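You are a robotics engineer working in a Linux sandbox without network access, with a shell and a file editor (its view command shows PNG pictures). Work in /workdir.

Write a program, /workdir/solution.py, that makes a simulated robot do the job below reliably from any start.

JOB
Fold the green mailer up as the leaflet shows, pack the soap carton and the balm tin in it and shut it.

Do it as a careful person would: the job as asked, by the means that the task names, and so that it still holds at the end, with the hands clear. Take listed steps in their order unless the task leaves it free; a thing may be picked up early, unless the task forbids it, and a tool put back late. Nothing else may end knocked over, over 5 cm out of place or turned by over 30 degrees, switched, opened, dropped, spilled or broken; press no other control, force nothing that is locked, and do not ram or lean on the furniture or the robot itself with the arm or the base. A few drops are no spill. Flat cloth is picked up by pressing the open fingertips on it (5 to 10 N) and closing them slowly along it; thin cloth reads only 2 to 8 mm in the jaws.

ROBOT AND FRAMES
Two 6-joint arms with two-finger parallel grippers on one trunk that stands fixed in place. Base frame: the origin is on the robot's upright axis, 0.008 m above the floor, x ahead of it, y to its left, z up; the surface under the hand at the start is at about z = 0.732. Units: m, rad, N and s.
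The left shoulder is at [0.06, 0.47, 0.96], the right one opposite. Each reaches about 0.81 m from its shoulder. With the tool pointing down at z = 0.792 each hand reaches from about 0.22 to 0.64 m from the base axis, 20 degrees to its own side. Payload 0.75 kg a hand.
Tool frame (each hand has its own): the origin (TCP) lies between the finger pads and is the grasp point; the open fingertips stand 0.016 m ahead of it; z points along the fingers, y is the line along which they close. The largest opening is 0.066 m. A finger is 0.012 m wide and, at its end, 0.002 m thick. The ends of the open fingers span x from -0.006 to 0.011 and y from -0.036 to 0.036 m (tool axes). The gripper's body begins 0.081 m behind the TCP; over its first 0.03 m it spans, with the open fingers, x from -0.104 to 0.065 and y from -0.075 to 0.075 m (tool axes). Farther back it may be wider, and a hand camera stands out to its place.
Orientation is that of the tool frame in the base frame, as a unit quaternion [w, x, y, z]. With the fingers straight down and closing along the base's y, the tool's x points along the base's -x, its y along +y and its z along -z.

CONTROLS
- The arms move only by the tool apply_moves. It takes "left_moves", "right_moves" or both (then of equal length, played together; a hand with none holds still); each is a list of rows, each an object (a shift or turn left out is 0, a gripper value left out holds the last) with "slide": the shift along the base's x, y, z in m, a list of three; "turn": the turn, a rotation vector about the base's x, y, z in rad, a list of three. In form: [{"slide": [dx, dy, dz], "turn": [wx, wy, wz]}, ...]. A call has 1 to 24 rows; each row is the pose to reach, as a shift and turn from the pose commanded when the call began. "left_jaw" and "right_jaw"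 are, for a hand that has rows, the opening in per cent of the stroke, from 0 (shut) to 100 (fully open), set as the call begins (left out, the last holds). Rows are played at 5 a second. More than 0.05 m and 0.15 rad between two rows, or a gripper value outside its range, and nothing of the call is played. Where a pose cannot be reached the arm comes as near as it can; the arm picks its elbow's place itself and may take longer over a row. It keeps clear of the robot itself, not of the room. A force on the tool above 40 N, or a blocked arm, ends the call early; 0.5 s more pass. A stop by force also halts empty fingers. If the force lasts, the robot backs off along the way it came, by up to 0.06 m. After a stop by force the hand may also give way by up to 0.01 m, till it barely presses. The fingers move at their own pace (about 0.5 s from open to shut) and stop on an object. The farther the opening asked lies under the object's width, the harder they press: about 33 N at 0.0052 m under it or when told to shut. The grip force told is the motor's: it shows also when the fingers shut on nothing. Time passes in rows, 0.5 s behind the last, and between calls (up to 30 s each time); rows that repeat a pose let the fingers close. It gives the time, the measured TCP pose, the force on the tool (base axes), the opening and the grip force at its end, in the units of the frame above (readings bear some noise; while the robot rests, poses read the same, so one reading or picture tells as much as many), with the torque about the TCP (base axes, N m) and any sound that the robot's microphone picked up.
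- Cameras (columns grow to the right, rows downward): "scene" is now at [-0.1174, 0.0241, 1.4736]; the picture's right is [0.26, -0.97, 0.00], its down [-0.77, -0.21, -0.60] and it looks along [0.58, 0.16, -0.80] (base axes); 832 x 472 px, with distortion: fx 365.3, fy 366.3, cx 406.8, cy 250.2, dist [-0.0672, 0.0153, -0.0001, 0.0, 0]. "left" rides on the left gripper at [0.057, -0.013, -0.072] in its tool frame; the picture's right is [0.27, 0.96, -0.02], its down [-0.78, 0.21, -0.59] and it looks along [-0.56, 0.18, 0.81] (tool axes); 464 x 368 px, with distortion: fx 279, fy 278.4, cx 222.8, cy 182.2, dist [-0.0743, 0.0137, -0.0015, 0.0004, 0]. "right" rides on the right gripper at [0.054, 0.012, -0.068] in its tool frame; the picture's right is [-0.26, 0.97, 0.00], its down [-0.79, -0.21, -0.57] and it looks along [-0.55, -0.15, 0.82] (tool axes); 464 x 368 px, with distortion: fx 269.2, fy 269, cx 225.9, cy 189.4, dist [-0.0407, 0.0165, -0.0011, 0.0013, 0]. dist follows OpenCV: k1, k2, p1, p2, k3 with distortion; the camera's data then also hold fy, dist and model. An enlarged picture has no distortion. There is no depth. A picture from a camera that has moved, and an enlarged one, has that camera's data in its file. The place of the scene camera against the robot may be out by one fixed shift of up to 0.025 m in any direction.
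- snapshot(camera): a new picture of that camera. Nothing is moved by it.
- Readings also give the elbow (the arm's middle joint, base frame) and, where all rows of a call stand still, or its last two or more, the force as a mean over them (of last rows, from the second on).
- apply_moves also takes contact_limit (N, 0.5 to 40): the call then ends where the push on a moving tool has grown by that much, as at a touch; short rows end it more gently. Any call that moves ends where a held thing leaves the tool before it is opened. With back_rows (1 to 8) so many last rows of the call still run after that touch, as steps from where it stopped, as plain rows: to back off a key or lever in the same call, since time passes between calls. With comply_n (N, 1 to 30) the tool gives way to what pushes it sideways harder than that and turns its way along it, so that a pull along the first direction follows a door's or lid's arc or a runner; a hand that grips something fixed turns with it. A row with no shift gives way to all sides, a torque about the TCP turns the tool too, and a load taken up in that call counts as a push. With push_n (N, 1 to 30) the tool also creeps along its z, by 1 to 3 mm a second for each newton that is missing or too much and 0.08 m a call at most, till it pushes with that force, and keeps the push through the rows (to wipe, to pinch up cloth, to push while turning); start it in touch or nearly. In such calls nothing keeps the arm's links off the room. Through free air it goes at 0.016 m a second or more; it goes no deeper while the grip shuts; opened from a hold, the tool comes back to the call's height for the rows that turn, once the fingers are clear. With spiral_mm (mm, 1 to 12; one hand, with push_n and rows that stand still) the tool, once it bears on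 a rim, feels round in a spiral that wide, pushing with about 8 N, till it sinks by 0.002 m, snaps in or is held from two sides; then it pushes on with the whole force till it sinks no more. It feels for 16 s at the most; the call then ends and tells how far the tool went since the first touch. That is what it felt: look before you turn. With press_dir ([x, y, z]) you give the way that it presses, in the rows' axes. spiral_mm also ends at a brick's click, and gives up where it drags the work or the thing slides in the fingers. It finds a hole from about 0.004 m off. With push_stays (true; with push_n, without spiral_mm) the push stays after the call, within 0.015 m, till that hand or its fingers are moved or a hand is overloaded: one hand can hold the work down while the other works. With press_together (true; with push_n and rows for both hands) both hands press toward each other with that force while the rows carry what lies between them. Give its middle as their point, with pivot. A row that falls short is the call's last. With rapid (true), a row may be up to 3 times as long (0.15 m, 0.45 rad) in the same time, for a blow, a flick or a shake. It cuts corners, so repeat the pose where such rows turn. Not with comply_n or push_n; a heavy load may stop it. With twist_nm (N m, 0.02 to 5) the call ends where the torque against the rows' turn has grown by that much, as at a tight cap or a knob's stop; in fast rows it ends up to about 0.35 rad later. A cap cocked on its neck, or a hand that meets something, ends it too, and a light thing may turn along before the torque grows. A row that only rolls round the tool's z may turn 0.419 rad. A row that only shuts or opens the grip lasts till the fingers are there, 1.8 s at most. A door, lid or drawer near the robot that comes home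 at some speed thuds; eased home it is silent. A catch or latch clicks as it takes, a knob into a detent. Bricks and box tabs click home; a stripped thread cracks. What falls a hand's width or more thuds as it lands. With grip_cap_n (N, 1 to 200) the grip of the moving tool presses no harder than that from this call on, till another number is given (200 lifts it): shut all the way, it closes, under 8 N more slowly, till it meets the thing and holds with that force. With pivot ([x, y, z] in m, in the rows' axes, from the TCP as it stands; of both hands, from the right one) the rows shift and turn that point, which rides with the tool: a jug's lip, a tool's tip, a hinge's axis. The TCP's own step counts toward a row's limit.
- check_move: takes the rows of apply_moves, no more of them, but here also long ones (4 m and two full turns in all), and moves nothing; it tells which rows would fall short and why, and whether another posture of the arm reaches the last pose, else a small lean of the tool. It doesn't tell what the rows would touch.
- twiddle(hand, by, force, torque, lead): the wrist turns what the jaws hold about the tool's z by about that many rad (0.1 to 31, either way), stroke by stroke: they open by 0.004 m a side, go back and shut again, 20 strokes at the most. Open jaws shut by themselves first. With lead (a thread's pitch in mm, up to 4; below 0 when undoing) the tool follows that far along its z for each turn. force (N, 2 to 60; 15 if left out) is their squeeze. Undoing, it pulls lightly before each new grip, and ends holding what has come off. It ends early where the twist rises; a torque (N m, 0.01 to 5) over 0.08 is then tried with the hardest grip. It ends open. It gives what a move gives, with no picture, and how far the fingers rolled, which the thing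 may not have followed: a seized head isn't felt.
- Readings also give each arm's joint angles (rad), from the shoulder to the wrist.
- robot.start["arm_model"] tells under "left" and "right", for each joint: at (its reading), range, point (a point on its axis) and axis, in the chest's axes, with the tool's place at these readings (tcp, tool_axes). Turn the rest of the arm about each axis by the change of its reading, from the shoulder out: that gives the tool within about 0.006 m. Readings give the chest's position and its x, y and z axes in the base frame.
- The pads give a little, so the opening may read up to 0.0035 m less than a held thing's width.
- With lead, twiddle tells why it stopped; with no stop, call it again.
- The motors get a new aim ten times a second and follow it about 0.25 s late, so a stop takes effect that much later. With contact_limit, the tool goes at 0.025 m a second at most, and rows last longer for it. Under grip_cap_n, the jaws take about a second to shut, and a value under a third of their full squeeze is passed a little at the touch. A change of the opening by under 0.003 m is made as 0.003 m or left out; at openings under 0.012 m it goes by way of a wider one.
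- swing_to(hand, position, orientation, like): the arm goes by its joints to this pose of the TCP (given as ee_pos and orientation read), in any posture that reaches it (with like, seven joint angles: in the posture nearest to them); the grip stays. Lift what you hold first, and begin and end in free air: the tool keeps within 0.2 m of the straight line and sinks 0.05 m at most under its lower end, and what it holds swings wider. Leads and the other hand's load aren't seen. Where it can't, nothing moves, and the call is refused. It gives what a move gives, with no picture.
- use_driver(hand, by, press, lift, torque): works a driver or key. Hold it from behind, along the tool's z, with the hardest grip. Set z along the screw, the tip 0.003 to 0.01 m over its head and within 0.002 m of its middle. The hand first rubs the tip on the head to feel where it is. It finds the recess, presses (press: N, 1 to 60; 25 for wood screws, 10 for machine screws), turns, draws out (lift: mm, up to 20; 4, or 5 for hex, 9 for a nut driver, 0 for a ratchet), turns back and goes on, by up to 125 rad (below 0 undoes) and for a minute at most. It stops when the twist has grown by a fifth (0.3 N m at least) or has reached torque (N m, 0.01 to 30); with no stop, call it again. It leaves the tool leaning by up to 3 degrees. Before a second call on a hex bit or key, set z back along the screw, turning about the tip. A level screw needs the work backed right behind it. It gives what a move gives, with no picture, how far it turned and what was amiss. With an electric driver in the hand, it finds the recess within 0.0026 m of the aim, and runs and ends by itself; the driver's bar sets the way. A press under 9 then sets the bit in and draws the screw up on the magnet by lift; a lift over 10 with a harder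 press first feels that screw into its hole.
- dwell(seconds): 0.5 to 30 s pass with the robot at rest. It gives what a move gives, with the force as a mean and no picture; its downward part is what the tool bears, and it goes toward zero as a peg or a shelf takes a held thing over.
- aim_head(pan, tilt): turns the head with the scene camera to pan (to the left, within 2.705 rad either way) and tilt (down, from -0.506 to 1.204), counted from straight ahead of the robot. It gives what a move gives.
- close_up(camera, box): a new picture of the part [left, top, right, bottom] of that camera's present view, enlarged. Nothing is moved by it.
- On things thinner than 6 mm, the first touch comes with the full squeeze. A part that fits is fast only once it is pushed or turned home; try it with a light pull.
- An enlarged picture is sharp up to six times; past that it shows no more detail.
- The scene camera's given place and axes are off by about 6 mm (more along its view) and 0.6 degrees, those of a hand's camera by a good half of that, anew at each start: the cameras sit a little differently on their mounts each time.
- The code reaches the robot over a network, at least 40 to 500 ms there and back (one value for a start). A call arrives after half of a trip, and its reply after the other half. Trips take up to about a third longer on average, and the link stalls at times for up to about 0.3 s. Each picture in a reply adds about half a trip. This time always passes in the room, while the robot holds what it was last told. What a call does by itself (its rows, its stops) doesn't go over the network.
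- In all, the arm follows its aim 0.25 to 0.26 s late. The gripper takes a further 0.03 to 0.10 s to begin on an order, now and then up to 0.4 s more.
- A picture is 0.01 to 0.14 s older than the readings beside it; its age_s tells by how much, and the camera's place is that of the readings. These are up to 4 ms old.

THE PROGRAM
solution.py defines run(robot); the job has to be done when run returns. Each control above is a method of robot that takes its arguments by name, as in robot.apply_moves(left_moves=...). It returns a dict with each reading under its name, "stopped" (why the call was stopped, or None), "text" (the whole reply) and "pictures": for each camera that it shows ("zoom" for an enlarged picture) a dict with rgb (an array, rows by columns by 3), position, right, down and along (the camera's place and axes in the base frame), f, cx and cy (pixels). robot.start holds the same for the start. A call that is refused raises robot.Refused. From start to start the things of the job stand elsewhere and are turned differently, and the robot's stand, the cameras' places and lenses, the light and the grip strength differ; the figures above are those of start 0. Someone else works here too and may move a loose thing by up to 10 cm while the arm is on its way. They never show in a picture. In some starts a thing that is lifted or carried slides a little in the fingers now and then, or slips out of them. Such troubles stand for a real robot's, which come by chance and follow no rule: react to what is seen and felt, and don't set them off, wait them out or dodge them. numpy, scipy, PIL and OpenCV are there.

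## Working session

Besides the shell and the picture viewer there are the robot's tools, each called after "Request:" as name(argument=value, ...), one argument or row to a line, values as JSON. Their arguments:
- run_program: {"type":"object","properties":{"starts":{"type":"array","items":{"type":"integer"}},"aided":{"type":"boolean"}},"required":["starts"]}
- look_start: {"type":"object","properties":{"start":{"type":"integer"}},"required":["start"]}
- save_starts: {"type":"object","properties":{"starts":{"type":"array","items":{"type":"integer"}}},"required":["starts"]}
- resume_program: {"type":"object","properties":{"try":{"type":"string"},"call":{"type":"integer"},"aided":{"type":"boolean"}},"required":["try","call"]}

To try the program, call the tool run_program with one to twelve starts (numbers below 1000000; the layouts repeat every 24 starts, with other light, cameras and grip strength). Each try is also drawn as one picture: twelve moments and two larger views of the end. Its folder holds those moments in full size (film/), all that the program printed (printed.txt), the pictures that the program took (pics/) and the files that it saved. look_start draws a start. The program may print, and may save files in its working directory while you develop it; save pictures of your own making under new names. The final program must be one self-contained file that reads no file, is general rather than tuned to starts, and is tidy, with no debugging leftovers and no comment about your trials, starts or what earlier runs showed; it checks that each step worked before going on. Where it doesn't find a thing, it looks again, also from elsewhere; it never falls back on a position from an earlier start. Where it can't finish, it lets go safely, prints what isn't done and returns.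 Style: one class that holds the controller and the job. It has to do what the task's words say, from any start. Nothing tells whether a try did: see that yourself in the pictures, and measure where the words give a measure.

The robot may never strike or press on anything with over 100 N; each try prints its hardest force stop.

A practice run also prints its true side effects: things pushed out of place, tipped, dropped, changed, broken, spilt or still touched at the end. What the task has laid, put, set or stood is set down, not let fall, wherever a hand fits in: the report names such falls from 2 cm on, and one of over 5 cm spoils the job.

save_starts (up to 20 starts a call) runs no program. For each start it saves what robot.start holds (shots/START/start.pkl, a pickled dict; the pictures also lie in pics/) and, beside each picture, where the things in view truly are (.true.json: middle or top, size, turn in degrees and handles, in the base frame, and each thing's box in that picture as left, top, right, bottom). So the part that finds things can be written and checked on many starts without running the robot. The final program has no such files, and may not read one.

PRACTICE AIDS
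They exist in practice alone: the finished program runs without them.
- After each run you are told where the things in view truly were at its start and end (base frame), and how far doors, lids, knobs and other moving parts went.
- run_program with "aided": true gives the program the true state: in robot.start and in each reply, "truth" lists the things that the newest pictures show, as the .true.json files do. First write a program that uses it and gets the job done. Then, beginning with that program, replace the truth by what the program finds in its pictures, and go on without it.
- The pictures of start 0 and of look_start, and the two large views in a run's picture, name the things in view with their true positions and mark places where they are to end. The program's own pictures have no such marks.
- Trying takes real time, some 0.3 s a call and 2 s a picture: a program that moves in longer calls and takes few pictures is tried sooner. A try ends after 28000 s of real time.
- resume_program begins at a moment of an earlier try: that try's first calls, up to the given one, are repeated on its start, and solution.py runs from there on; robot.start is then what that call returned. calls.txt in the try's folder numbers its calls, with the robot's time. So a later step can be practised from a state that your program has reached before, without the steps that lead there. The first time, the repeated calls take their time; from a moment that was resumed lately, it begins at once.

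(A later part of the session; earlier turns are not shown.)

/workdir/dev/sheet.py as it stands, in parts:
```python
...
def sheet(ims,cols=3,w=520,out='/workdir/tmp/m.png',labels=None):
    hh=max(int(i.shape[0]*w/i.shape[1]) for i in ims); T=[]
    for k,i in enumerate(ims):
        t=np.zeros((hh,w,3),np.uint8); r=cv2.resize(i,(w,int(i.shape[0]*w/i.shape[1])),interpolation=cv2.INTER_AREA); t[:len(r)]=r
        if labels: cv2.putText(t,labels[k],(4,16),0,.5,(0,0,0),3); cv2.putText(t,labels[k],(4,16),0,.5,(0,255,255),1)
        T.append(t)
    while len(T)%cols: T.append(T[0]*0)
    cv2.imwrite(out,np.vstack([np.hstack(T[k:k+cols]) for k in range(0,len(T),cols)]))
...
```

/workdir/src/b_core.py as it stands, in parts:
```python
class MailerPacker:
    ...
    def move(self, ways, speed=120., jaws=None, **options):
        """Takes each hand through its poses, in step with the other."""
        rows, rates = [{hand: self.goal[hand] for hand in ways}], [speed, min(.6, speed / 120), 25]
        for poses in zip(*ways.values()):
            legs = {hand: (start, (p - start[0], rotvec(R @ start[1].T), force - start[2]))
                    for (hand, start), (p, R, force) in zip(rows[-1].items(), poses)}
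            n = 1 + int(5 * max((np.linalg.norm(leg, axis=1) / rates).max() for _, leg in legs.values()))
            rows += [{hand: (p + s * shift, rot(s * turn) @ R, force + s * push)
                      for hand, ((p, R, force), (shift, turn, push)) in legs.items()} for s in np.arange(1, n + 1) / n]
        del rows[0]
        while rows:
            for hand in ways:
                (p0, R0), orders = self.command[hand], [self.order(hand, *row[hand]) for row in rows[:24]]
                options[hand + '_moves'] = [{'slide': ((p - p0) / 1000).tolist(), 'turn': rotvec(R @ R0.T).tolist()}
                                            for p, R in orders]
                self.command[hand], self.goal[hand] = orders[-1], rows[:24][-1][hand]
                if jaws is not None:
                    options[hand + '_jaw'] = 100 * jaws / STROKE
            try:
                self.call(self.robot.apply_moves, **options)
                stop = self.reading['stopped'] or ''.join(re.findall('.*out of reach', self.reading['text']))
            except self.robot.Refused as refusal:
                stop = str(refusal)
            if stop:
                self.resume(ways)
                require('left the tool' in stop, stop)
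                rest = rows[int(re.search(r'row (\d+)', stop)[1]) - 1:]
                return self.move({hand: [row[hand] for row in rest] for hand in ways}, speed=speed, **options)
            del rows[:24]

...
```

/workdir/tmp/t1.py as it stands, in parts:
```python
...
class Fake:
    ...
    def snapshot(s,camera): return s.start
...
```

```bash
cd /workdir && cmp solution.py tmp/final_105.py && echo same && ls runs/106_start216/film && python3 - <<'E'
import sys,cv2,glob; sys.dont_write_bytecode=True; sys.path.insert(0,'/workdir/dev'); from sheet import sheet
ds=sorted(glob.glob('/workdir/runs/106_*'))
sheet([cv2.imread(sorted(glob.glob(d+'/pics/*left.png'))[-1]) for d in ds],4,400,labels=[d[-3:] for d in ds])
E
```

```text
same
00_0s.png
01_33s.png
02_69s.png
03_108s.png
04_154s.png
05_215s.png
06_370s.png
07_521s.png
08_686s.png
09_806s.png
10_950s.png
11_1110s.png
```

View /workdir/tmp/m.png

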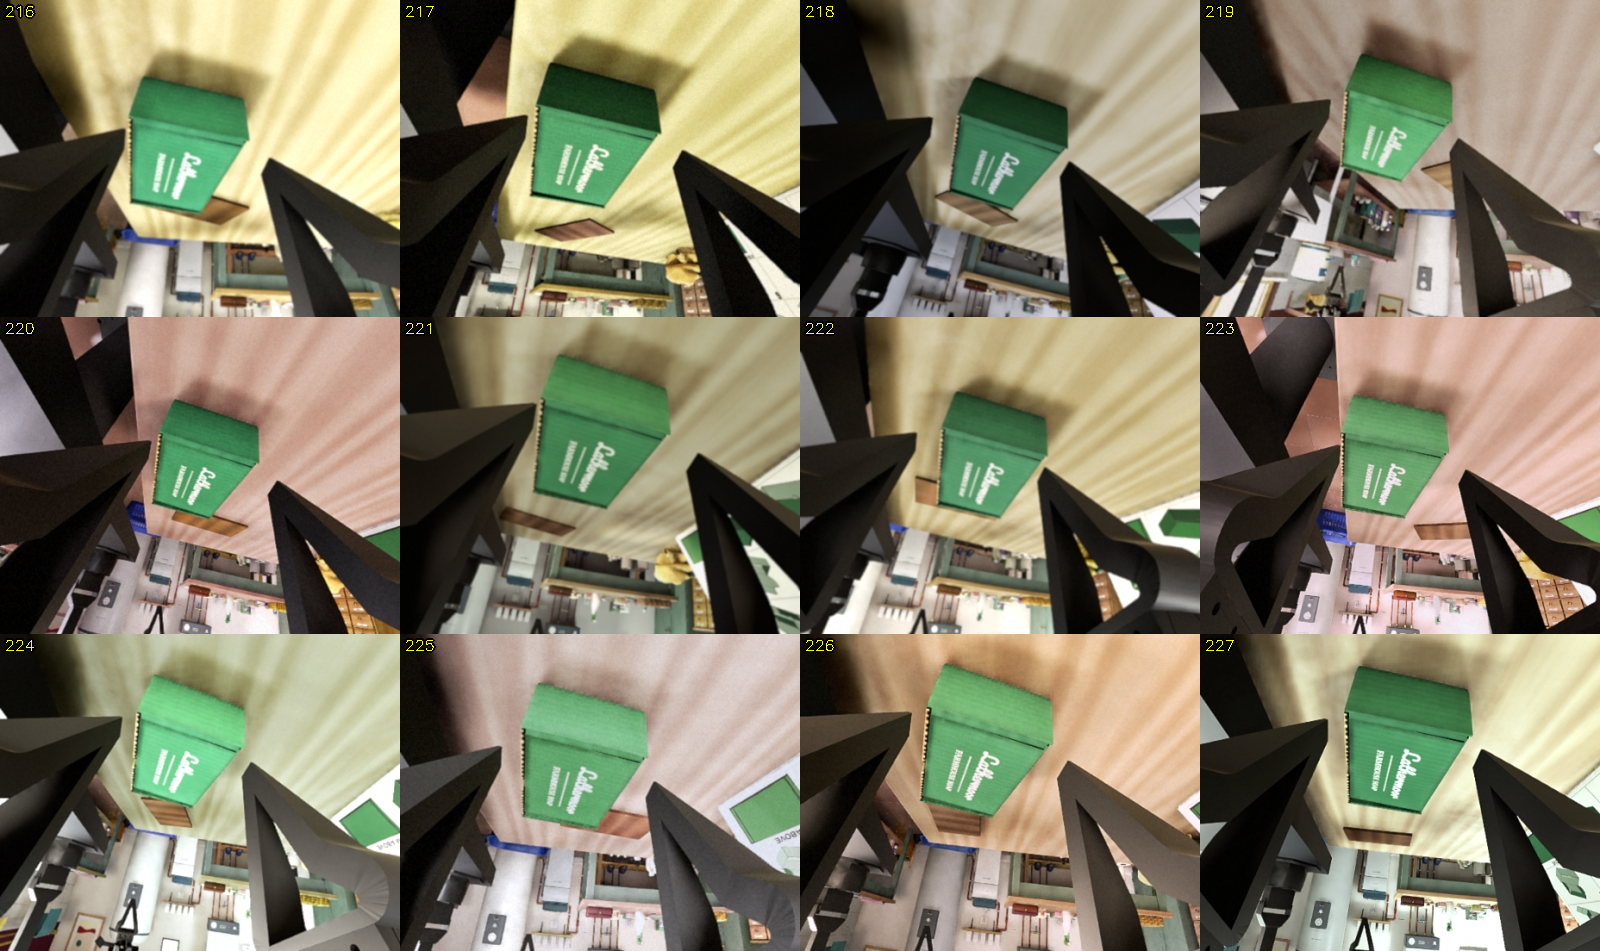

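```bash
cd /workdir && for s in 216 219 221; do echo "$s: $(ls runs/106_start$s/pics | grep zoom.png | cut -c1-3 | awk '{printf "%d:%s ", NR-1, $1}')"; done; grep -n swing_to runs/106_start219/calls.txt | cut -d: -f2 | tr '\n' ';'
```

```text
216: 0:004 1:005 2:007 3:011 4:015 5:020 6:025 7:029 8:033 9:039 10:052 11:065 12:082 13:097 14:111 15:117 16:129 17:141 18:152 19:156 20:170 21:190 22:192 23:201 24:208 25:211 26:218 27:221 28:237 29:244 30:255 31:258 32:266 33:273 34:276 35:283 36:298 37:307 38:315 39:327 40:348 41:358 42:360 43:390 44:391 45:410 46:411 47:433 48:443 49:451 50:464 51:475 52:482 53:484 54:493 55:505 56:511 57:520 
219: 0:004 1:005 2:008 3:011 4:015 5:021 6:028 7:032 8:037 9:044 10:057 11:070 12:082 13:097 14:111 15:117 16:129 17:141 18:152 19:155 20:170 21:186 22:189 23:198 24:217 25:219 26:232 27:239 28:242 29:249 30:251 31:267 32:274 33:277 34:284 35:294 36:301 37:320 38:325 39:335 40:344 41:355 42:378 43:387 44:389 45:417 46:418 47:439 48:440 49:461 50:471 51:480 52:492 53:504 54:510 55:512 56:521 57:533 58:539 59:549 
221: 0:004 1:005 2:008 3:012 4:015 5:020 6:027 7:030 8:035 9:050 10:061 11:065 12:077 13:089 14:106 15:119 16:133 17:139 18:150 19:165 20:176 21:179 22:194 23:214 24:216 25:225 26:232 27:235 28:242 29:244 30:260 31:267 32:270 33:277 34:287 35:294 36:303 37:315 38:351 39:360 40:365 41:375 42:382 43:408 44:417 45:419 46:446 47:447 48:482 49:483 50:504 51:514 52:522 53:535 54:546 55:553 56:555 57:563 58:574 59:581 60:590 
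1 0.8 s swing_to;2 1.7 s swing_to;262 607.7 s swing_to;263 608.7 s swing_to;
```

```bash
cd /workdir && python3 - <<'E'
import sys,cv2,glob; sys.dont_write_bytecode=True; sys.path.insert(0,'/workdir/dev'); from sheet import sheet
L=[(216,n) for n in (221,237,244,255)]+[(219,n) for n in (152,155,170,189)]+[(219,n) for n in (284,294,301,320)]+[(221,n) for n in (294,303,315,351)]
sheet([cv2.imread(f'/workdir/runs/106_start{s}/pics/{n:03d}_zoom.png') for s,n in L],4,480,labels=[f'{s}:{n}' for s,n in L])
E
```

```text
(no output)
```

View /workdir/tmp/m.png

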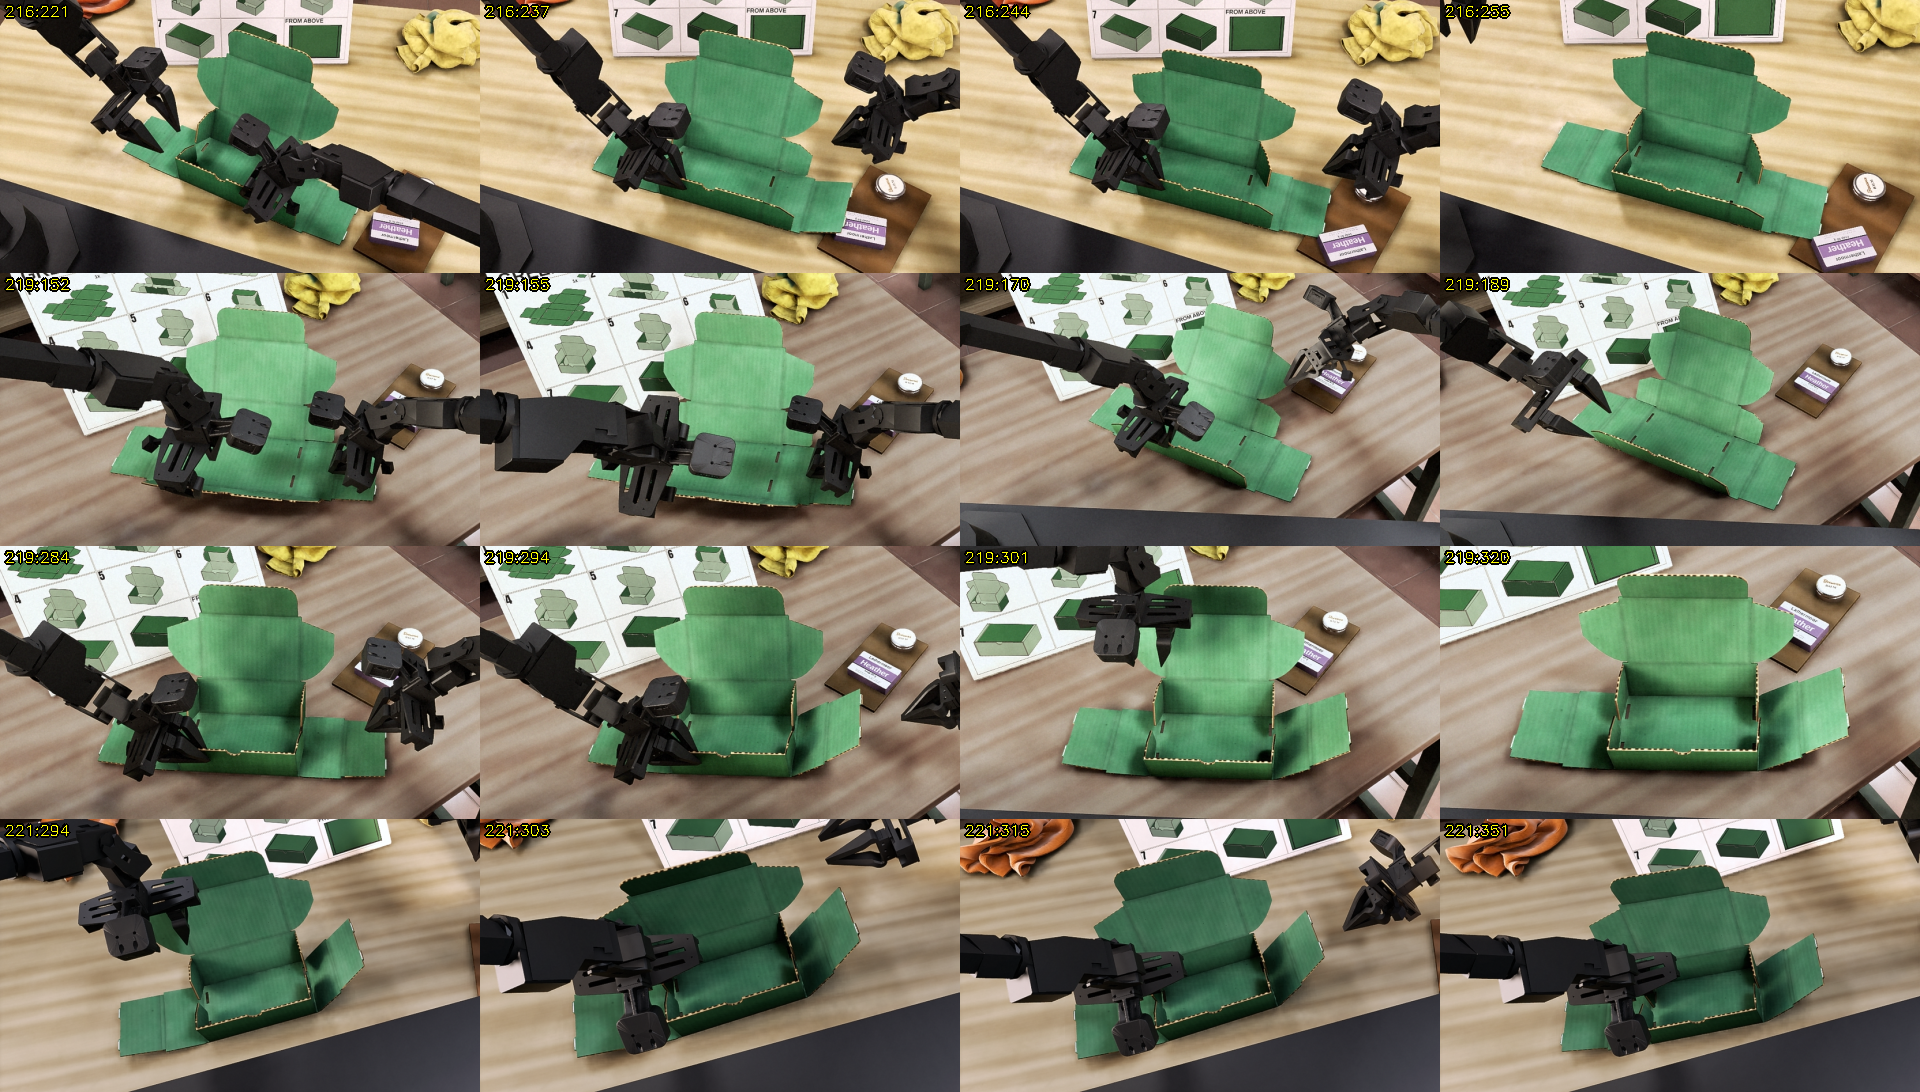

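```bash
cd /workdir && awk '$1>=254 && $1<=266' runs/106_start219/calls.txt | tr '\n' ';'; echo; awk '$1>=268 && $1<=312' runs/106_start221/calls.txt | sed 's/apply_moves/m/' | tr '\n' ';'; echo; grep -h '!tight' runs/09[27]*/log.txt runs/10[134]*/log.txt | awk '{k=$3" "$4; n[k]++; if(!(k in m)||$5<m[k])m[k]=$5} END{for(k in n)print k,n[k],m[k]}' | sort; ./mk rs
```

```text
254 593.2 s apply_moves;255 597.3 s apply_moves;256 597.5 s close_up;257 600.0 s snapshot;258 601.3 s apply_moves;259 602.8 s apply_moves;260 604.5 s apply_moves;261 606.4 s apply_moves;262 607.7 s swing_to;263 608.7 s swing_to;264 610.0 s apply_moves;265 611.7 s apply_moves;266 613.2 s apply_moves;
268 642.4 s m;269 645.5 s m;270 645.8 s close_up;271 646.8 s snapshot;272 649.3 s m;273 650.8 s m;274 655.7 s m;275 657.0 s m;276 658.3 s m;277 659.6 s m;278 661.1 s m;279 663.0 s m;280 666.7 s m;281 668.7 s m;282 670.7 s m;283 673.3 s m;284 675.4 s m;285 677.4 s m;286 679.0 s m;287 681.6 s m;288 687.9 s m;289 690.3 s m;290 692.1 s m;291 694.4 s m;292 696.7 s m;293 699.2 s m;294 700.1 s swing_to;295 701.2 s swing_to;296 702.1 s m;297 704.6 s m;298 707.1 s m;299 709.0 s m;300 710.6 s m;301 712.3 s m;302 714.4 s m;303 719.5 s m;304 719.7 s close_up;305 723.7 s m;306 724.6 s m;307 726.2 s m;308 727.9 s m;309 729.8 s m;310 735.6 s m;311 740.5 s m;312 742.0 s m;
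bend rq1 6 -0.11
bend_wall rq1 3 0.02
jaws lq5 1 0.01
jaws rq1 6 -0.68
lean_lid rq1 2 -0.0
lift_side lq5 7 -0.03
relax lq5 1 0.01
relax rq1 2 -0.66
sweep lq5 3 -0.1
swing lq2 2 -0.1
swing rq1 2 -0.43
take lq5 1 0.01
take rq1 3 -0.68
take rq5 2 -0.14
withdraw lq2 1 0.01
withdraw rq1 3 -0.45
```

Request:
run_program(
  starts=[219,221],
  aided=true,
)

```text
start 219: the program ran to its end; ended at 627 s after 264 calls; force stops 0; side effects: order box left back ear is still touched; order box right side is still touched; order box right inner is still touched; picture: runs/107_start219/film.png
truly, at the start (base frame, m): green mailer middle [0.297, 0.154, 0.738], turned -77.0 degrees; soap carton middle [0.519, -0.045, 0.753], turned -124.0 degrees; green mailer inside top [0.301, 0.155, 0.739], turned -77.0 degrees; balm tin middle [0.6, -0.1, 0.753], turned -105.0 degrees; green mailer left lid wing middle [0.443, 0.298, 0.738], turned to 0.0 degrees (shut 90.0, open 0.0); mailer leaflet middle [0.635, 0.392, 0.869], turned -61.0 degrees; green mailer left back ear middle [0.355, 0.286, 0.738], turned to 0.0 degrees (shut 90.0, open 0.0); green mailer lid middle [0.467, 0.195, 0.738], turned to -0.0 degrees (shut 90.0, open 0.0); green mailer back wall middle [0.383, 0.175, 0.738], turned to -0.0 degrees (shut 90.0, open 0.0); green mailer tuck flap middle [0.548, 0.214, 0.738], turned to -0.0 degrees (shut 90.0, open 0.0); green mailer left outer wall middle [0.268, 0.276, 0.738], turned to -0.0 degrees (shut 90.0, open 0.0); green mailer left wall top middle [0.26, 0.31, 0.738], turned to 0.0 degrees (shut 90.0, open 0.0); green mailer left inner wall middle [0.252, 0.343, 0.738], turned to 0.0 degrees (shut 90.0, open 0.0); green mailer right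 lid wing middle [0.492, 0.093, 0.738], turned to 0.0 degrees (shut 90.0, open 0.0); green mailer right back ear middle [0.408, 0.063, 0.738], turned to 0.0 degrees (shut 90.0, open 0.0); green mailer front wall middle [0.212, 0.134, 0.738], turned to 0.0 degrees (shut 90.0, open 0.0)
truly, at the end (base frame, m): green mailer middle [0.34, 0.105, 0.738], turned -88.0 degrees; soap carton middle [0.519, -0.045, 0.753], turned -124.0 degrees; green mailer inside top [0.344, 0.106, 0.74], turned -88.0 degrees; balm tin middle [0.6, -0.1, 0.753], turned -105.0 degrees; green mailer right outer wall middle [0.342, 0.012, 0.77], turned to 89.8 degrees (shut 90.0, open 0.0); green mailer right inner wall middle [0.342, 0.019, 0.771], turned to 99.5 degrees (shut 90.0, open 0.0); green mailer left back ear middle [0.37, 0.197, 0.769], turned to 88.8 degrees (shut 90.0, open 0.0); green mailer right back ear middle [0.375, 0.016, 0.769], turned to 89.5 degrees (shut 90.0, open 0.0); green mailer right front ear middle [0.309, 0.014, 0.769], turned to 89.5 degrees (shut 90.0, open 0.0); green mailer right wall top middle [0.342, 0.015, 0.802], turned to 80.9 degrees (shut 90.0, open 0.0); green mailer left front ear middle [0.304, 0.19, 0.769], turned to 98.9 degrees (shut 90.0, open 0.0); green mailer left outer wall middle [0.336, 0.23, 0.742], turned to 7.8 degrees (shut 90.0, open 0.0); green mailer left wall top middle [0.335, 0.265, 0.747], turned to 1.1 degrees (shut 90.0, open 0.0); green mailer left lid wing middle [0.416, 0.213, 0.852], turned to 1.0 degrees (shut 90.0, open 0.0); green mailer back wall middle [0.397, 0.107, 0.77], turned to 88.1 degrees (shut 90.0, open 0.0); green mailer left inner wall middle [0.334, 0.298, 0.753], turned to 0.4 degrees (shut 90.0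, open 0.0)
truly, parts that move: green mailer left lid wing turns from 90 (shut) to 0 (open) degrees: 0 at the start, 0 to 1.1 on the way, 1 at the end; green mailer left back ear turns from 90 (shut) to 0 (open) degrees: 0 at the start, -1.8 to 143.6 on the way, 88.8 at the end; green mailer lid turns from 90 (shut) to 0 (open) degrees: -0 at the start, -45.7 to 9 on the way, -25.2 at the end; green mailer back wall turns from 90 (shut) to 0 (open) degrees: -0 at the start, -0 to 135.8 on the way, 88.1 at the end; green mailer tuck flap turns from 90 (shut) to 0 (open) degrees: -0 at the start, -6.7 to 92 on the way, 21 at the end; green mailer left outer wall turns from 90 (shut) to 0 (open) degrees: -0 at the start, -0 to 22.5 on the way, 7.8 at the end; green mailer left wall top turns from 90 (shut) to 0 (open) degrees: 0 at the start, 0 to 1.4 on the way, 1.1 at the end; green mailer left inner wall turns from 90 (shut) to 0 (open) degrees: 0 at the start, 0 to 0.4 on the way, 0.4 at the end

start 221: the program ran to its end; ended at 686 s after 288 calls; force stops 0; side effects: order box is still touched; order box left back ear is still touched; order box right side is still touched; order box right inner is still touched; picture: runs/107_start221/film.png
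truly, at the start (base frame, m): green mailer middle [0.331, -0.007, 0.732], turned -118.0 degrees; soap carton middle [0.214, -0.327, 0.748], turned -6.0 degrees; green mailer inside top [0.335, -0.009, 0.733], turned -118.0 degrees; balm tin middle [0.306, -0.348, 0.748], turned 36.0 degrees; green mailer front wall middle [0.254, 0.034, 0.732], turned to 0.0 degrees (shut 90.0, open 0.0); green mailer right outer wall middle [0.272, -0.118, 0.732], turned to -0.0 degrees (shut 90.0, open 0.0); green mailer right front ear middle [0.201, -0.068, 0.732], turned to -0.0 degrees (shut 90.0, open 0.0); green mailer right wall top middle [0.256, -0.149, 0.732], turned to 0.0 degrees (shut 90.0, open 0.0); green mailer back wall middle [0.409, -0.049, 0.732], turned to -0.0 degrees (shut 90.0, open 0.0); green mailer right back ear middle [0.354, -0.15, 0.732], turned to 0.0 degrees (shut 90.0, open 0.0); order board middle [0.271, -0.326, 0.734], turned -105.0 degrees; green mailer right inner wall middle [0.24, -0.179, 0.732], turned to 0.0 degrees (shut 90.0, open 0.0); green mailer left outer wall middle [0.39, 0.103, 0.732], turned to -0.0 degrees (shut 90.0, open 0.0); green mailer left front ear middle [0.309, 0.135, 0.732], turned to -0.0 degrees (shut 90.0, open 0.0); green mailer left back ear middle [0.462, 0.053, 0.732], turned to 0.0 degrees (shut 90.0, open 0.0); green mailer lid middle [0.485, -0.089, 0.732], turned to -0.0 degrees (shut 90.0, open 0.0)
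truly, at the end (base frame, m): green mailer middle [0.333, 0.107, 0.732], turned -87.0 degrees; soap carton middle [0.214, -0.327, 0.748], turned -6.0 degrees; green mailer inside top [0.337, 0.107, 0.734], turned -87.0 degrees; balm tin middle [0.306, -0.348, 0.748], turned 36.0 degrees; green mailer right outer wall middle [0.338, 0.014, 0.764], turned to 89.9 degrees (shut 90.0, open 0.0); green mailer right inner wall middle [0.338, 0.02, 0.765], turned to 99.3 degrees (shut 90.0, open 0.0); green mailer left back ear middle [0.361, 0.2, 0.764], turned to 86.8 degrees (shut 90.0, open 0.0); green mailer right back ear middle [0.371, 0.019, 0.764], turned to 89.5 degrees (shut 90.0, open 0.0); green mailer right front ear middle [0.305, 0.015, 0.763], turned to 89.5 degrees (shut 90.0, open 0.0); green mailer right wall top middle [0.338, 0.017, 0.796], turned to 81.1 degrees (shut 90.0, open 0.0); green mailer left front ear middle [0.295, 0.194, 0.763], turned to 92.4 degrees (shut 90.0, open 0.0); green mailer left outer wall middle [0.326, 0.231, 0.736], turned to 7.7 degrees (shut 90.0, open 0.0); green mailer left wall top middle [0.324, 0.266, 0.741], turned to 1.1 degrees (shut 90.0, open 0.0); green mailer left lid wing middle [0.41, 0.217, 0.845], turned to 0.2 degrees (shut 90.0, open 0.0); green mailer back wall middle [0.391, 0.11, 0.764], turned to 86.5 degrees (shut 90.0, open 0.0); green mailer front wall middle [0.275, 0.103, 0.763], turned to 87.6 degrees (shut 90.0, open 0.0)
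truly, parts that move: green mailer front wall turns from 90 (shut) to 0 (open) degrees: 0 at the start, 0 to 139.8 on the way, 87.6 at the end; green mailer right outer wall turns from 90 (shut) to 0 (open) degrees: -0 at the start, -0 to 90 on the way, 89.9 at the end; green mailer right front ear turns from 90 (shut) to 0 (open) degrees: -0 at the start, -7 to 151.2 on the way, 89.5 at the end; green mailer right wall top turns from 90 (shut) to 0 (open) degrees: 0 at the start, 0 to 92.3 on the way, 81.1 at the end; green mailer back wall turns from 90 (shut) to 0 (open) degrees: -0 at the start, -0 to 135.8 on the way, 86.5 at the end; green mailer right back ear turns from 90 (shut) to 0 (open) degrees: 0 at the start, -3.5 to 150.2 on the way, 89.5 at the end; green mailer right inner wall turns from 90 (shut) to 0 (open) degrees: 0 at the start, 0 to 109.6 on the way, 99.3 at the end; green mailer left outer wall turns from 90 (shut) to 0 (open) degrees: -0 at the start, -0 to 22.4 on the way, 7.7 at the end
```

```bash
cd /workdir && ./rs 107; ./lg 107_221 262 283 200; ls runs/106_start221/film | tr '\n' ' '; python3 - <<'E'
import sys,cv2,glob; sys.dont_write_bytecode=True; sys.path.insert(0,'/workdir/dev'); from sheet import sheet
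a='/workdir/runs/106_start221/pics/'; f=sorted(glob.glob('/workdir/runs/107_start221/fit_*'))
L=[a+'315_zoom.png',a+'316_right.png',a+'351_zoom.png',f[-2],f[-1],glob.glob('/workdir/runs/106_start221/film/07*')[0]]
sheet([cv2.imread(x) for x in L],3,620,labels=[x[14:] for x in L])
E
```

```text
## runs/107_start219 264 ===== fold_right_side
8 hand !NOFIT 0/0 [0. 0. 0.]
263 lock_side !heard: click, click
## runs/107_start221 288 ===== fold_right_side
8 hand !NOFIT 14/14 [0. 0. 0.]
63  !moved mailer leaflet [0.707, 0.001, 0.863] [0.709, 0.0, 0.863] -82.0
73  !moved mailer leaflet [0.709, 0.0, 0.863] [0.712, -0.001, 0.863] -83.0
287 lock_side !heard: click, click
262 jaws r 67,66,149 e-1,1,2 F7,-11,5 w2.0 g26 M338,108,-85,t0 LbE=86 LfE=92 Lo=8 RbE=89 b=88 f=84 tuck=24
263 bend r 66,124,120 e-2,0,4 F7,-18,8 w2.0 g26 M338,108,-85,t0 LbE=86 LfE=92 Lo=8 RbE=89 b=87 f=84 lid=-47 tuck=24
263 !tight bend rq1 0.02
265 bend r 67,104,137 e-1,1,2 F-8,17,0 w2.0 g26 M338,108,-85,t0 LbE=86 LfE=92 Lo=8 RbE=89 b=87 f=84 lid=-29 tuck=24
266 jaws r 67,104,136 e-1,1,1 F-7,12,-6 w30.9 g0 M338,108,-85,t0 LbE=86 LfE=92 Lo=8 RbE=89 b=87 f=84 lid=-26 tuck=24
267 withdraw r 172,118,159 e1,3,-6 F-6,15,-8 w30.9 g0 M338,108,-85,t0 LbE=86 LfE=92 Lo=8 b=87 f=84 lid=-26
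268 swing r 236,0,84 e1,0,-1 F-3,9,-10 w0.0 g21 M338,107,-85,t0 LbE=86 LfE=92 Lo=8 Ro=45 b=87 f=84 lid=-26
269 fit 187/197 337,112,729,-85 off 1,-5,1,-0 t0 f=83 b=86 lid=-27 tuck=25 LfE=93 LbE=85 Lo=0(#8) RfE=89 RbE=98 Ro=46
270 handfit 45/50 [-0.1 -0.1 -0.8]
271 roll_side r 151,3,68 e1,3,2 F4,-4,-2 w0.0 g20 M338,107,-85,t0 LbE=86 LfE=92 Lo=8 RbE=89 RfE=90 Ro=52 b=87
272 roll_side r 138,-1,60 e1,-1,-3 F2,0,-8 w51.7 g0 M337,108,-85,t0 LbE=86 LfE=92 Lo=8 RbE=89 RfE=90 Ro=73 b=87
273 roll_side r 80,-2,34 e-3,-2,2 F-4,2,6 w51.9 g0 M321,118,-95,t0 LbE=96 LfE=92 Lo=8 RW=4 RbE=89 RfE=89 Ri=53 Ro=89 Rt=92 b=87
274 roll_side r 85,-4,22 e-5,-4,2 F-5,3,6 w51.9 g1 M321,118,-95,t0 LbE=96 LfE=92 Lo=8 RW=4 RbE=89 RfE=90 Ri=66 Ro=89 Rt=92 b=87
275 roll_side r 86,-5,16 e-4,-5,2 F7,-4,7 w42.3 g1 M321,114,-94,t0 LbE=94 LfE=92 Lo=8 RW=4 RbE=89 RfE=89 Ri=71 Ro=89 Rt=92 b=87
276 roll_side r 85,-4,16 e-5,-4,2 F5,-4,6 w28.9 g2 M320,109,-92,t0 LbE=91 LfE=92 Lo=8 RW=4 RbE=89 RfE=89 Ri=74 Ro=89 Rt=90 b=87
277 #stop apply_moves stopped in row 3 (right hand): the held thing left the tool; the commanded pose is now the measured one
280 roll_side r 89,-1,14 e-1,-1,0 F-12,5,-2 w15.0 g0 M325,111,-91,t0 LbE=91 LfE=92 Lo=8 RW=4 RbE=90 RfE=90 Ri=109 Ro=90 Rt=69 b=87
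280 roll_side r 89,-1,14 e-1,-1,0 F-12,5,-2 w15.0 g0 M325,111,-91,t0 LbE=91 LfE=92 Lo=8 RW=4 RbE=90 RfE=90 Ri=109 Ro=90 Rt=69 b=87
280 ===== pinch_right
281 lock_side r 90,-5,19 e0,-5,-9 F-13,7,-10 w15.1 g2 M323,110,-93,t2 LbE=92 LfE=92 Lo=8 RW=4 RbE=90 RfE=90 Ri=109 Ro=90 Rt=69 b=87
282 jaws r 91,-4,19 e1,-4,-9 F-19,12,-2 w9.9 g12 M323,108,-92,t2 LbE=91 LfE=92 Lo=8 RW=4 RbE=90 RfE=90 Ri=110 Ro=90 Rt=70 b=87
283 lock_side r 92,-4,6 e2,-4,-4 F-6,2,20 w9.7 g13 M323,107,-91,t0 LbE=90 LfE=92 Lo=8 RbE=90 RfE=90 Ri=104 Ro=90 Rt=77 b=87
00_0s.png 01_31s.png 02_84s.png 03_121s.png 04_205s.png 05_290s.png 06_463s.png 07_640s.png 08_791s.png 09_931s.png 10_1154s.png 11_1322s.png 
```

View /workdir/tmp/m.png

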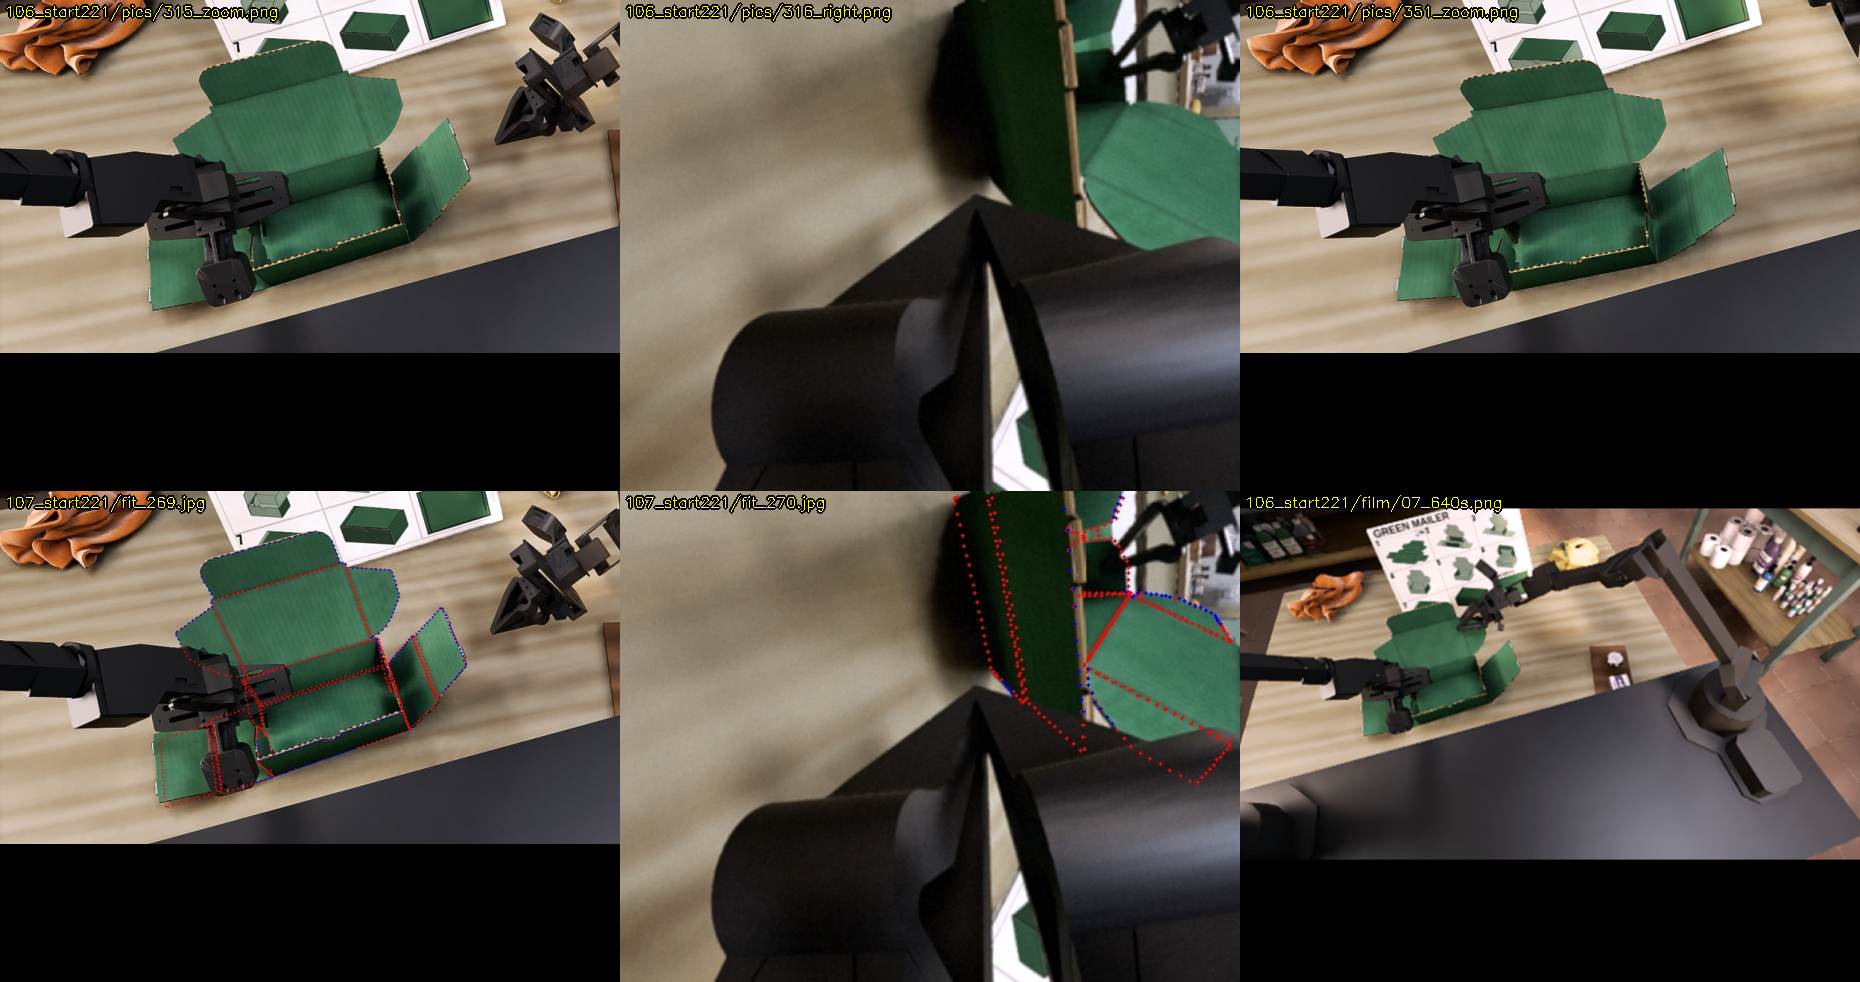

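```bash
cd /workdir && cat > solution.py <<'E'
def run(robot):
    r = robot.snapshot(camera='scene')
    robot.snapshot(camera='right')
    robot.snapshot(camera='left')
    print(robot.start['left_gripper_width'], robot.start['right_gripper_width'], robot.start['right_contact_force'])
    raise SystemExit('probe only')
E
```

```text
(no output)
```

Request:
resume_program(
  try="106_start221",
  call=274,
  aided=true,
)

```text
start 221: the program crashed; ended at 657 s after 3 calls; force stops 0; side effects: order box left back ear is still touched; order box right side is still touched; order box flap is still touched; picture: runs/108_start221/film.png
truly, at the start (base frame, m): green mailer middle [0.331, -0.007, 0.732], turned -118.0 degrees; soap carton middle [0.214, -0.327, 0.748], turned -6.0 degrees; green mailer inside top [0.335, -0.009, 0.733], turned -118.0 degrees; balm tin middle [0.306, -0.348, 0.748], turned 36.0 degrees; green mailer front wall middle [0.254, 0.034, 0.732], turned to 0.0 degrees (shut 90.0, open 0.0); green mailer right outer wall middle [0.272, -0.118, 0.732], turned to -0.0 degrees (shut 90.0, open 0.0); green mailer right front ear middle [0.201, -0.068, 0.732], turned to -0.0 degrees (shut 90.0, open 0.0); green mailer right wall top middle [0.256, -0.149, 0.732], turned to 0.0 degrees (shut 90.0, open 0.0); green mailer back wall middle [0.409, -0.049, 0.732], turned to -0.0 degrees (shut 90.0, open 0.0); green mailer right back ear middle [0.354, -0.15, 0.732], turned to 0.0 degrees (shut 90.0, open 0.0); order board middle [0.271, -0.326, 0.734], turned -105.0 degrees; green mailer right inner wall middle [0.24, -0.179, 0.732], turned to 0.0 degrees (shut 90.0, open 0.0); green mailer left outer wall middle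 [0.39, 0.103, 0.732], turned to -0.0 degrees (shut 90.0, open 0.0); green mailer left front ear middle [0.309, 0.135, 0.732], turned to -0.0 degrees (shut 90.0, open 0.0); green mailer left back ear middle [0.462, 0.053, 0.732], turned to 0.0 degrees (shut 90.0, open 0.0); green mailer lid middle [0.485, -0.089, 0.732], turned to -0.0 degrees (shut 90.0, open 0.0)
truly, at the end (base frame, m): green mailer middle [0.317, 0.128, 0.735], turned -101.0 degrees; soap carton middle [0.214, -0.327, 0.748], turned -6.0 degrees; green mailer inside top [0.321, 0.128, 0.737], turned -101.0 degrees; balm tin middle [0.306, -0.348, 0.748], turned 36.0 degrees; green mailer left back ear middle [0.365, 0.206, 0.763], turned to 103.5 degrees (shut 90.0, open 0.0); green mailer right back ear middle [0.331, 0.034, 0.769], turned to 87.8 degrees (shut 90.0, open 0.0); green mailer right outer wall middle [0.294, 0.01, 0.754], turned to 26.4 degrees (shut 90.0, open 0.0); green mailer left front ear middle [0.299, 0.223, 0.765], turned to 92.9 degrees (shut 90.0, open 0.0); green mailer left outer wall middle [0.341, 0.251, 0.736], turned to 8.5 degrees (shut 90.0, open 0.0); green mailer right wall top middle [0.288, -0.021, 0.771], turned to 1.1 degrees (shut 90.0, open 0.0); green mailer right lid wing middle [0.371, 0.015, 0.855], turned to -0.1 degrees (shut 90.0, open 0.0); green mailer left lid wing middle [0.411, 0.221, 0.847], turned to 0.1 degrees (shut 90.0, open 0.0); green mailer right front ear middle [0.265, 0.048, 0.771], turned to 89.2 degrees (shut 90.0, open 0.0); green mailer back wall middle [0.373, 0.119, 0.767], turned to 88.5 degrees (shut 90.0, open 0.0); green mailer left wall top middle [0.347, 0.285, 0.739], turned to 1.0 degrees (shut 90.0, open 0.0);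 green mailer right inner wall middle [0.282, -0.049, 0.788], turned to 1.2 degrees (shut 90.0, open 0.0)
truly, parts that move: green mailer front wall turns from 90 (shut) to 0 (open) degrees: 0 at the start, 0 to 139.6 on the way, 83.4 at the end; green mailer right outer wall turns from 90 (shut) to 0 (open) degrees: -0 at the start, -0 to 82.8 on the way, 26.4 at the end; green mailer right front ear turns from 90 (shut) to 0 (open) degrees: -0 at the start, -6.7 to 150.3 on the way, 89.2 at the end; green mailer right wall top turns from 90 (shut) to 0 (open) degrees: 0 at the start, 0 to 1.3 on the way, 1.1 at the end; green mailer back wall turns from 90 (shut) to 0 (open) degrees: -0 at the start, -0 to 135.6 on the way, 88.5 at the end; green mailer right back ear turns from 90 (shut) to 0 (open) degrees: 0 at the start, -3.5 to 147.9 on the way, 87.8 at the end; green mailer right inner wall turns from 90 (shut) to 0 (open) degrees: 0 at the start, 0 to 1.3 on the way, 1.2 at the end; green mailer left outer wall turns from 90 (shut) to 0 (open) degrees: -0 at the start, -0 to 23 on the way, 8.5 at the end
0.002 0.0524 [2.0, -0.9, 7.9]
probe only
```

```bash
cd /workdir && ./mkfinal && python3 - <<'E'
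import sys,cv2,glob; sys.dont_write_bytecode=True; sys.path.insert(0,'/workdir/dev'); from sheet import sheet
L=sorted(glob.glob('/workdir/runs/108_start221/pics/*.png'))[-3:]
im=[cv2.imread(x) for x in L]; im=[cv2.resize(i[110:330,130:430],None,fx=2,fy=2) if i.shape[1]>800 else i for i in im]
sheet(im,3,560,labels=[x[-14:] for x in L])
E
for d in runs/09[27]* runs/10[1347]*; do [ -f $d/log.txt ] && python3 - $d <<'E'
import sys,re
L=[l for l in open(sys.argv[1]+'/log.txt') if ' roll_side ' in l]
o=[]
for i,l in enumerate(L):
    if re.search(r'side [lr] -?1[45]\d,.* w0',l):
        s=l.split()[2]; g=lambda l,k:(re.findall(f' {s.upper()}{k}=(-?\d+)',l) or ['-'])[0]; y=lambda l:int(re.search(r'M\d+,\d+,(-?\d+)',l)[1])
        o.append(f"{s}: o {g(L[i],'o')} {g(L[i+1],'o')} {g(L[i+2],'o')} yaw {y(L[i+2])-y(L[i])}")
if o: print(sys.argv[1][5:],' | '.join(o))
E
done 2>/dev/null
```

```text
1288 solution.py
092_start25 r: o 51 72 90 yaw -9 | l: o 50 71 90 yaw 0
092_start28 r: o 51 74 90 yaw -5 | l: o 50 72 90 yaw 0
092_start30 r: o 52 70 90 yaw -14 | l: o 50 73 90 yaw 0
092_start32 r: o 52 72 90 yaw -7 | l: o 50 72 90 yaw 0
092_start34 r: o 52 72 90 yaw -10 | l: o 51 72 90 yaw 0
092_start35 r: o 52 73 90 yaw -11 | l: o 50 73 90 yaw 0
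092_start36 r: o 51 72 90 yaw -8 | l: o 50 73 90 yaw 0
092_start37 r: o 53 71 90 yaw -9 | l: o 50 73 90 yaw 0
097_start36 r: o 52 72 90 yaw -5 | l: o 50 72 90 yaw 0
097_start49 r: o 52 73 90 yaw -7 | l: o 50 72 90 yaw 0 | l: o 90 90 90 yaw 0
097_start50 r: o 53 71 90 yaw -9 | l: o 50 72 90 yaw 0
097_start51 r: o 52 71 90 yaw -6 | l: o 50 72 90 yaw 0
097_start53 r: o 52 72 90 yaw -10 | l: o 49 72 90 yaw 0
097_start57 r: o 51 72 90 yaw -8 | l: o 50 72 90 yaw 0
101_start54 r: o 51 73 90 yaw -5 | l: o 50 72 90 yaw 1
101_start58 r: o 52 72 90 yaw -12 | l: o 50 72 90 yaw 0
101_start59 r: o 52 72 90 yaw -11 | l: o 50 72 90 yaw 1
101_start60 r: o 52 73 90 yaw -11 | l: o 49 73 90 yaw 0
101_start75 r: o 51 72 90 yaw -6 | l: o 49 71 90 yaw 0
101_start81 r: o 51 73 90 yaw -8 | l: o 50 72 90 yaw 0
103_start45 r: o 52 72 90 yaw -6
104_start21 r: o 51 70 100 yaw -10 | r: o 55 59 90 yaw 0 | l: o 50 72 90 yaw 0
104_start45 r: o 50 69 106 yaw -15 | r: o 57 64 90 yaw -1 | l: o 50 72 90 yaw 0
107_start219 r: o 51 72 90 yaw -8
107_start221 r: o 52 73 89 yaw -10
```

View /workdir/tmp/m.png

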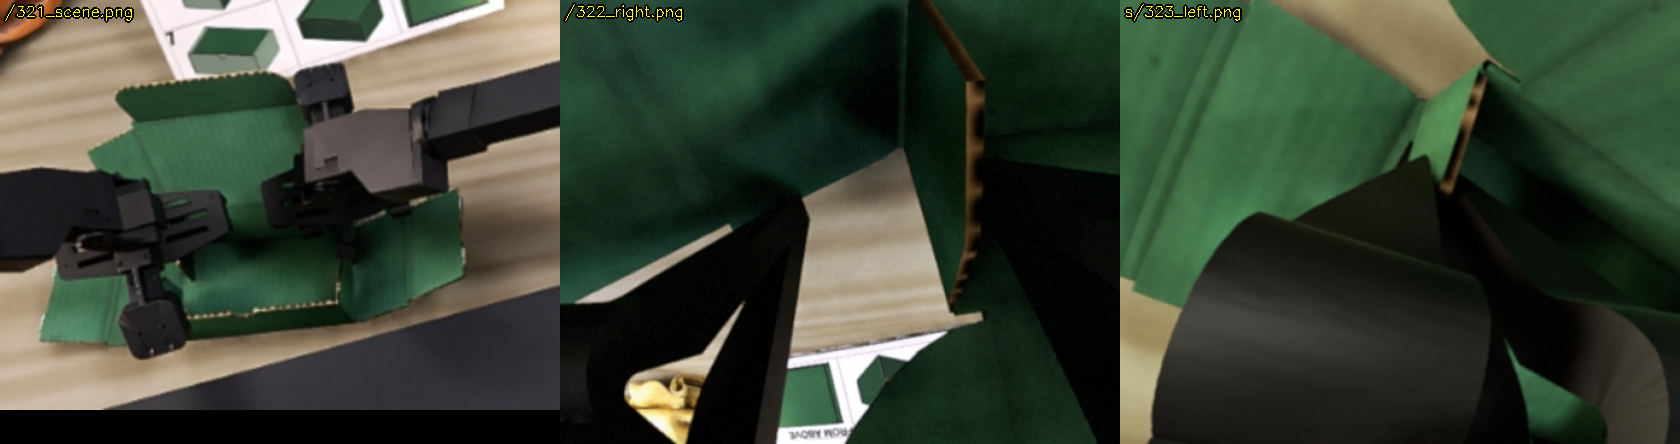

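```bash
cd /workdir && cmp solution.py tmp/final_105.py && echo same
```

```text
same
```

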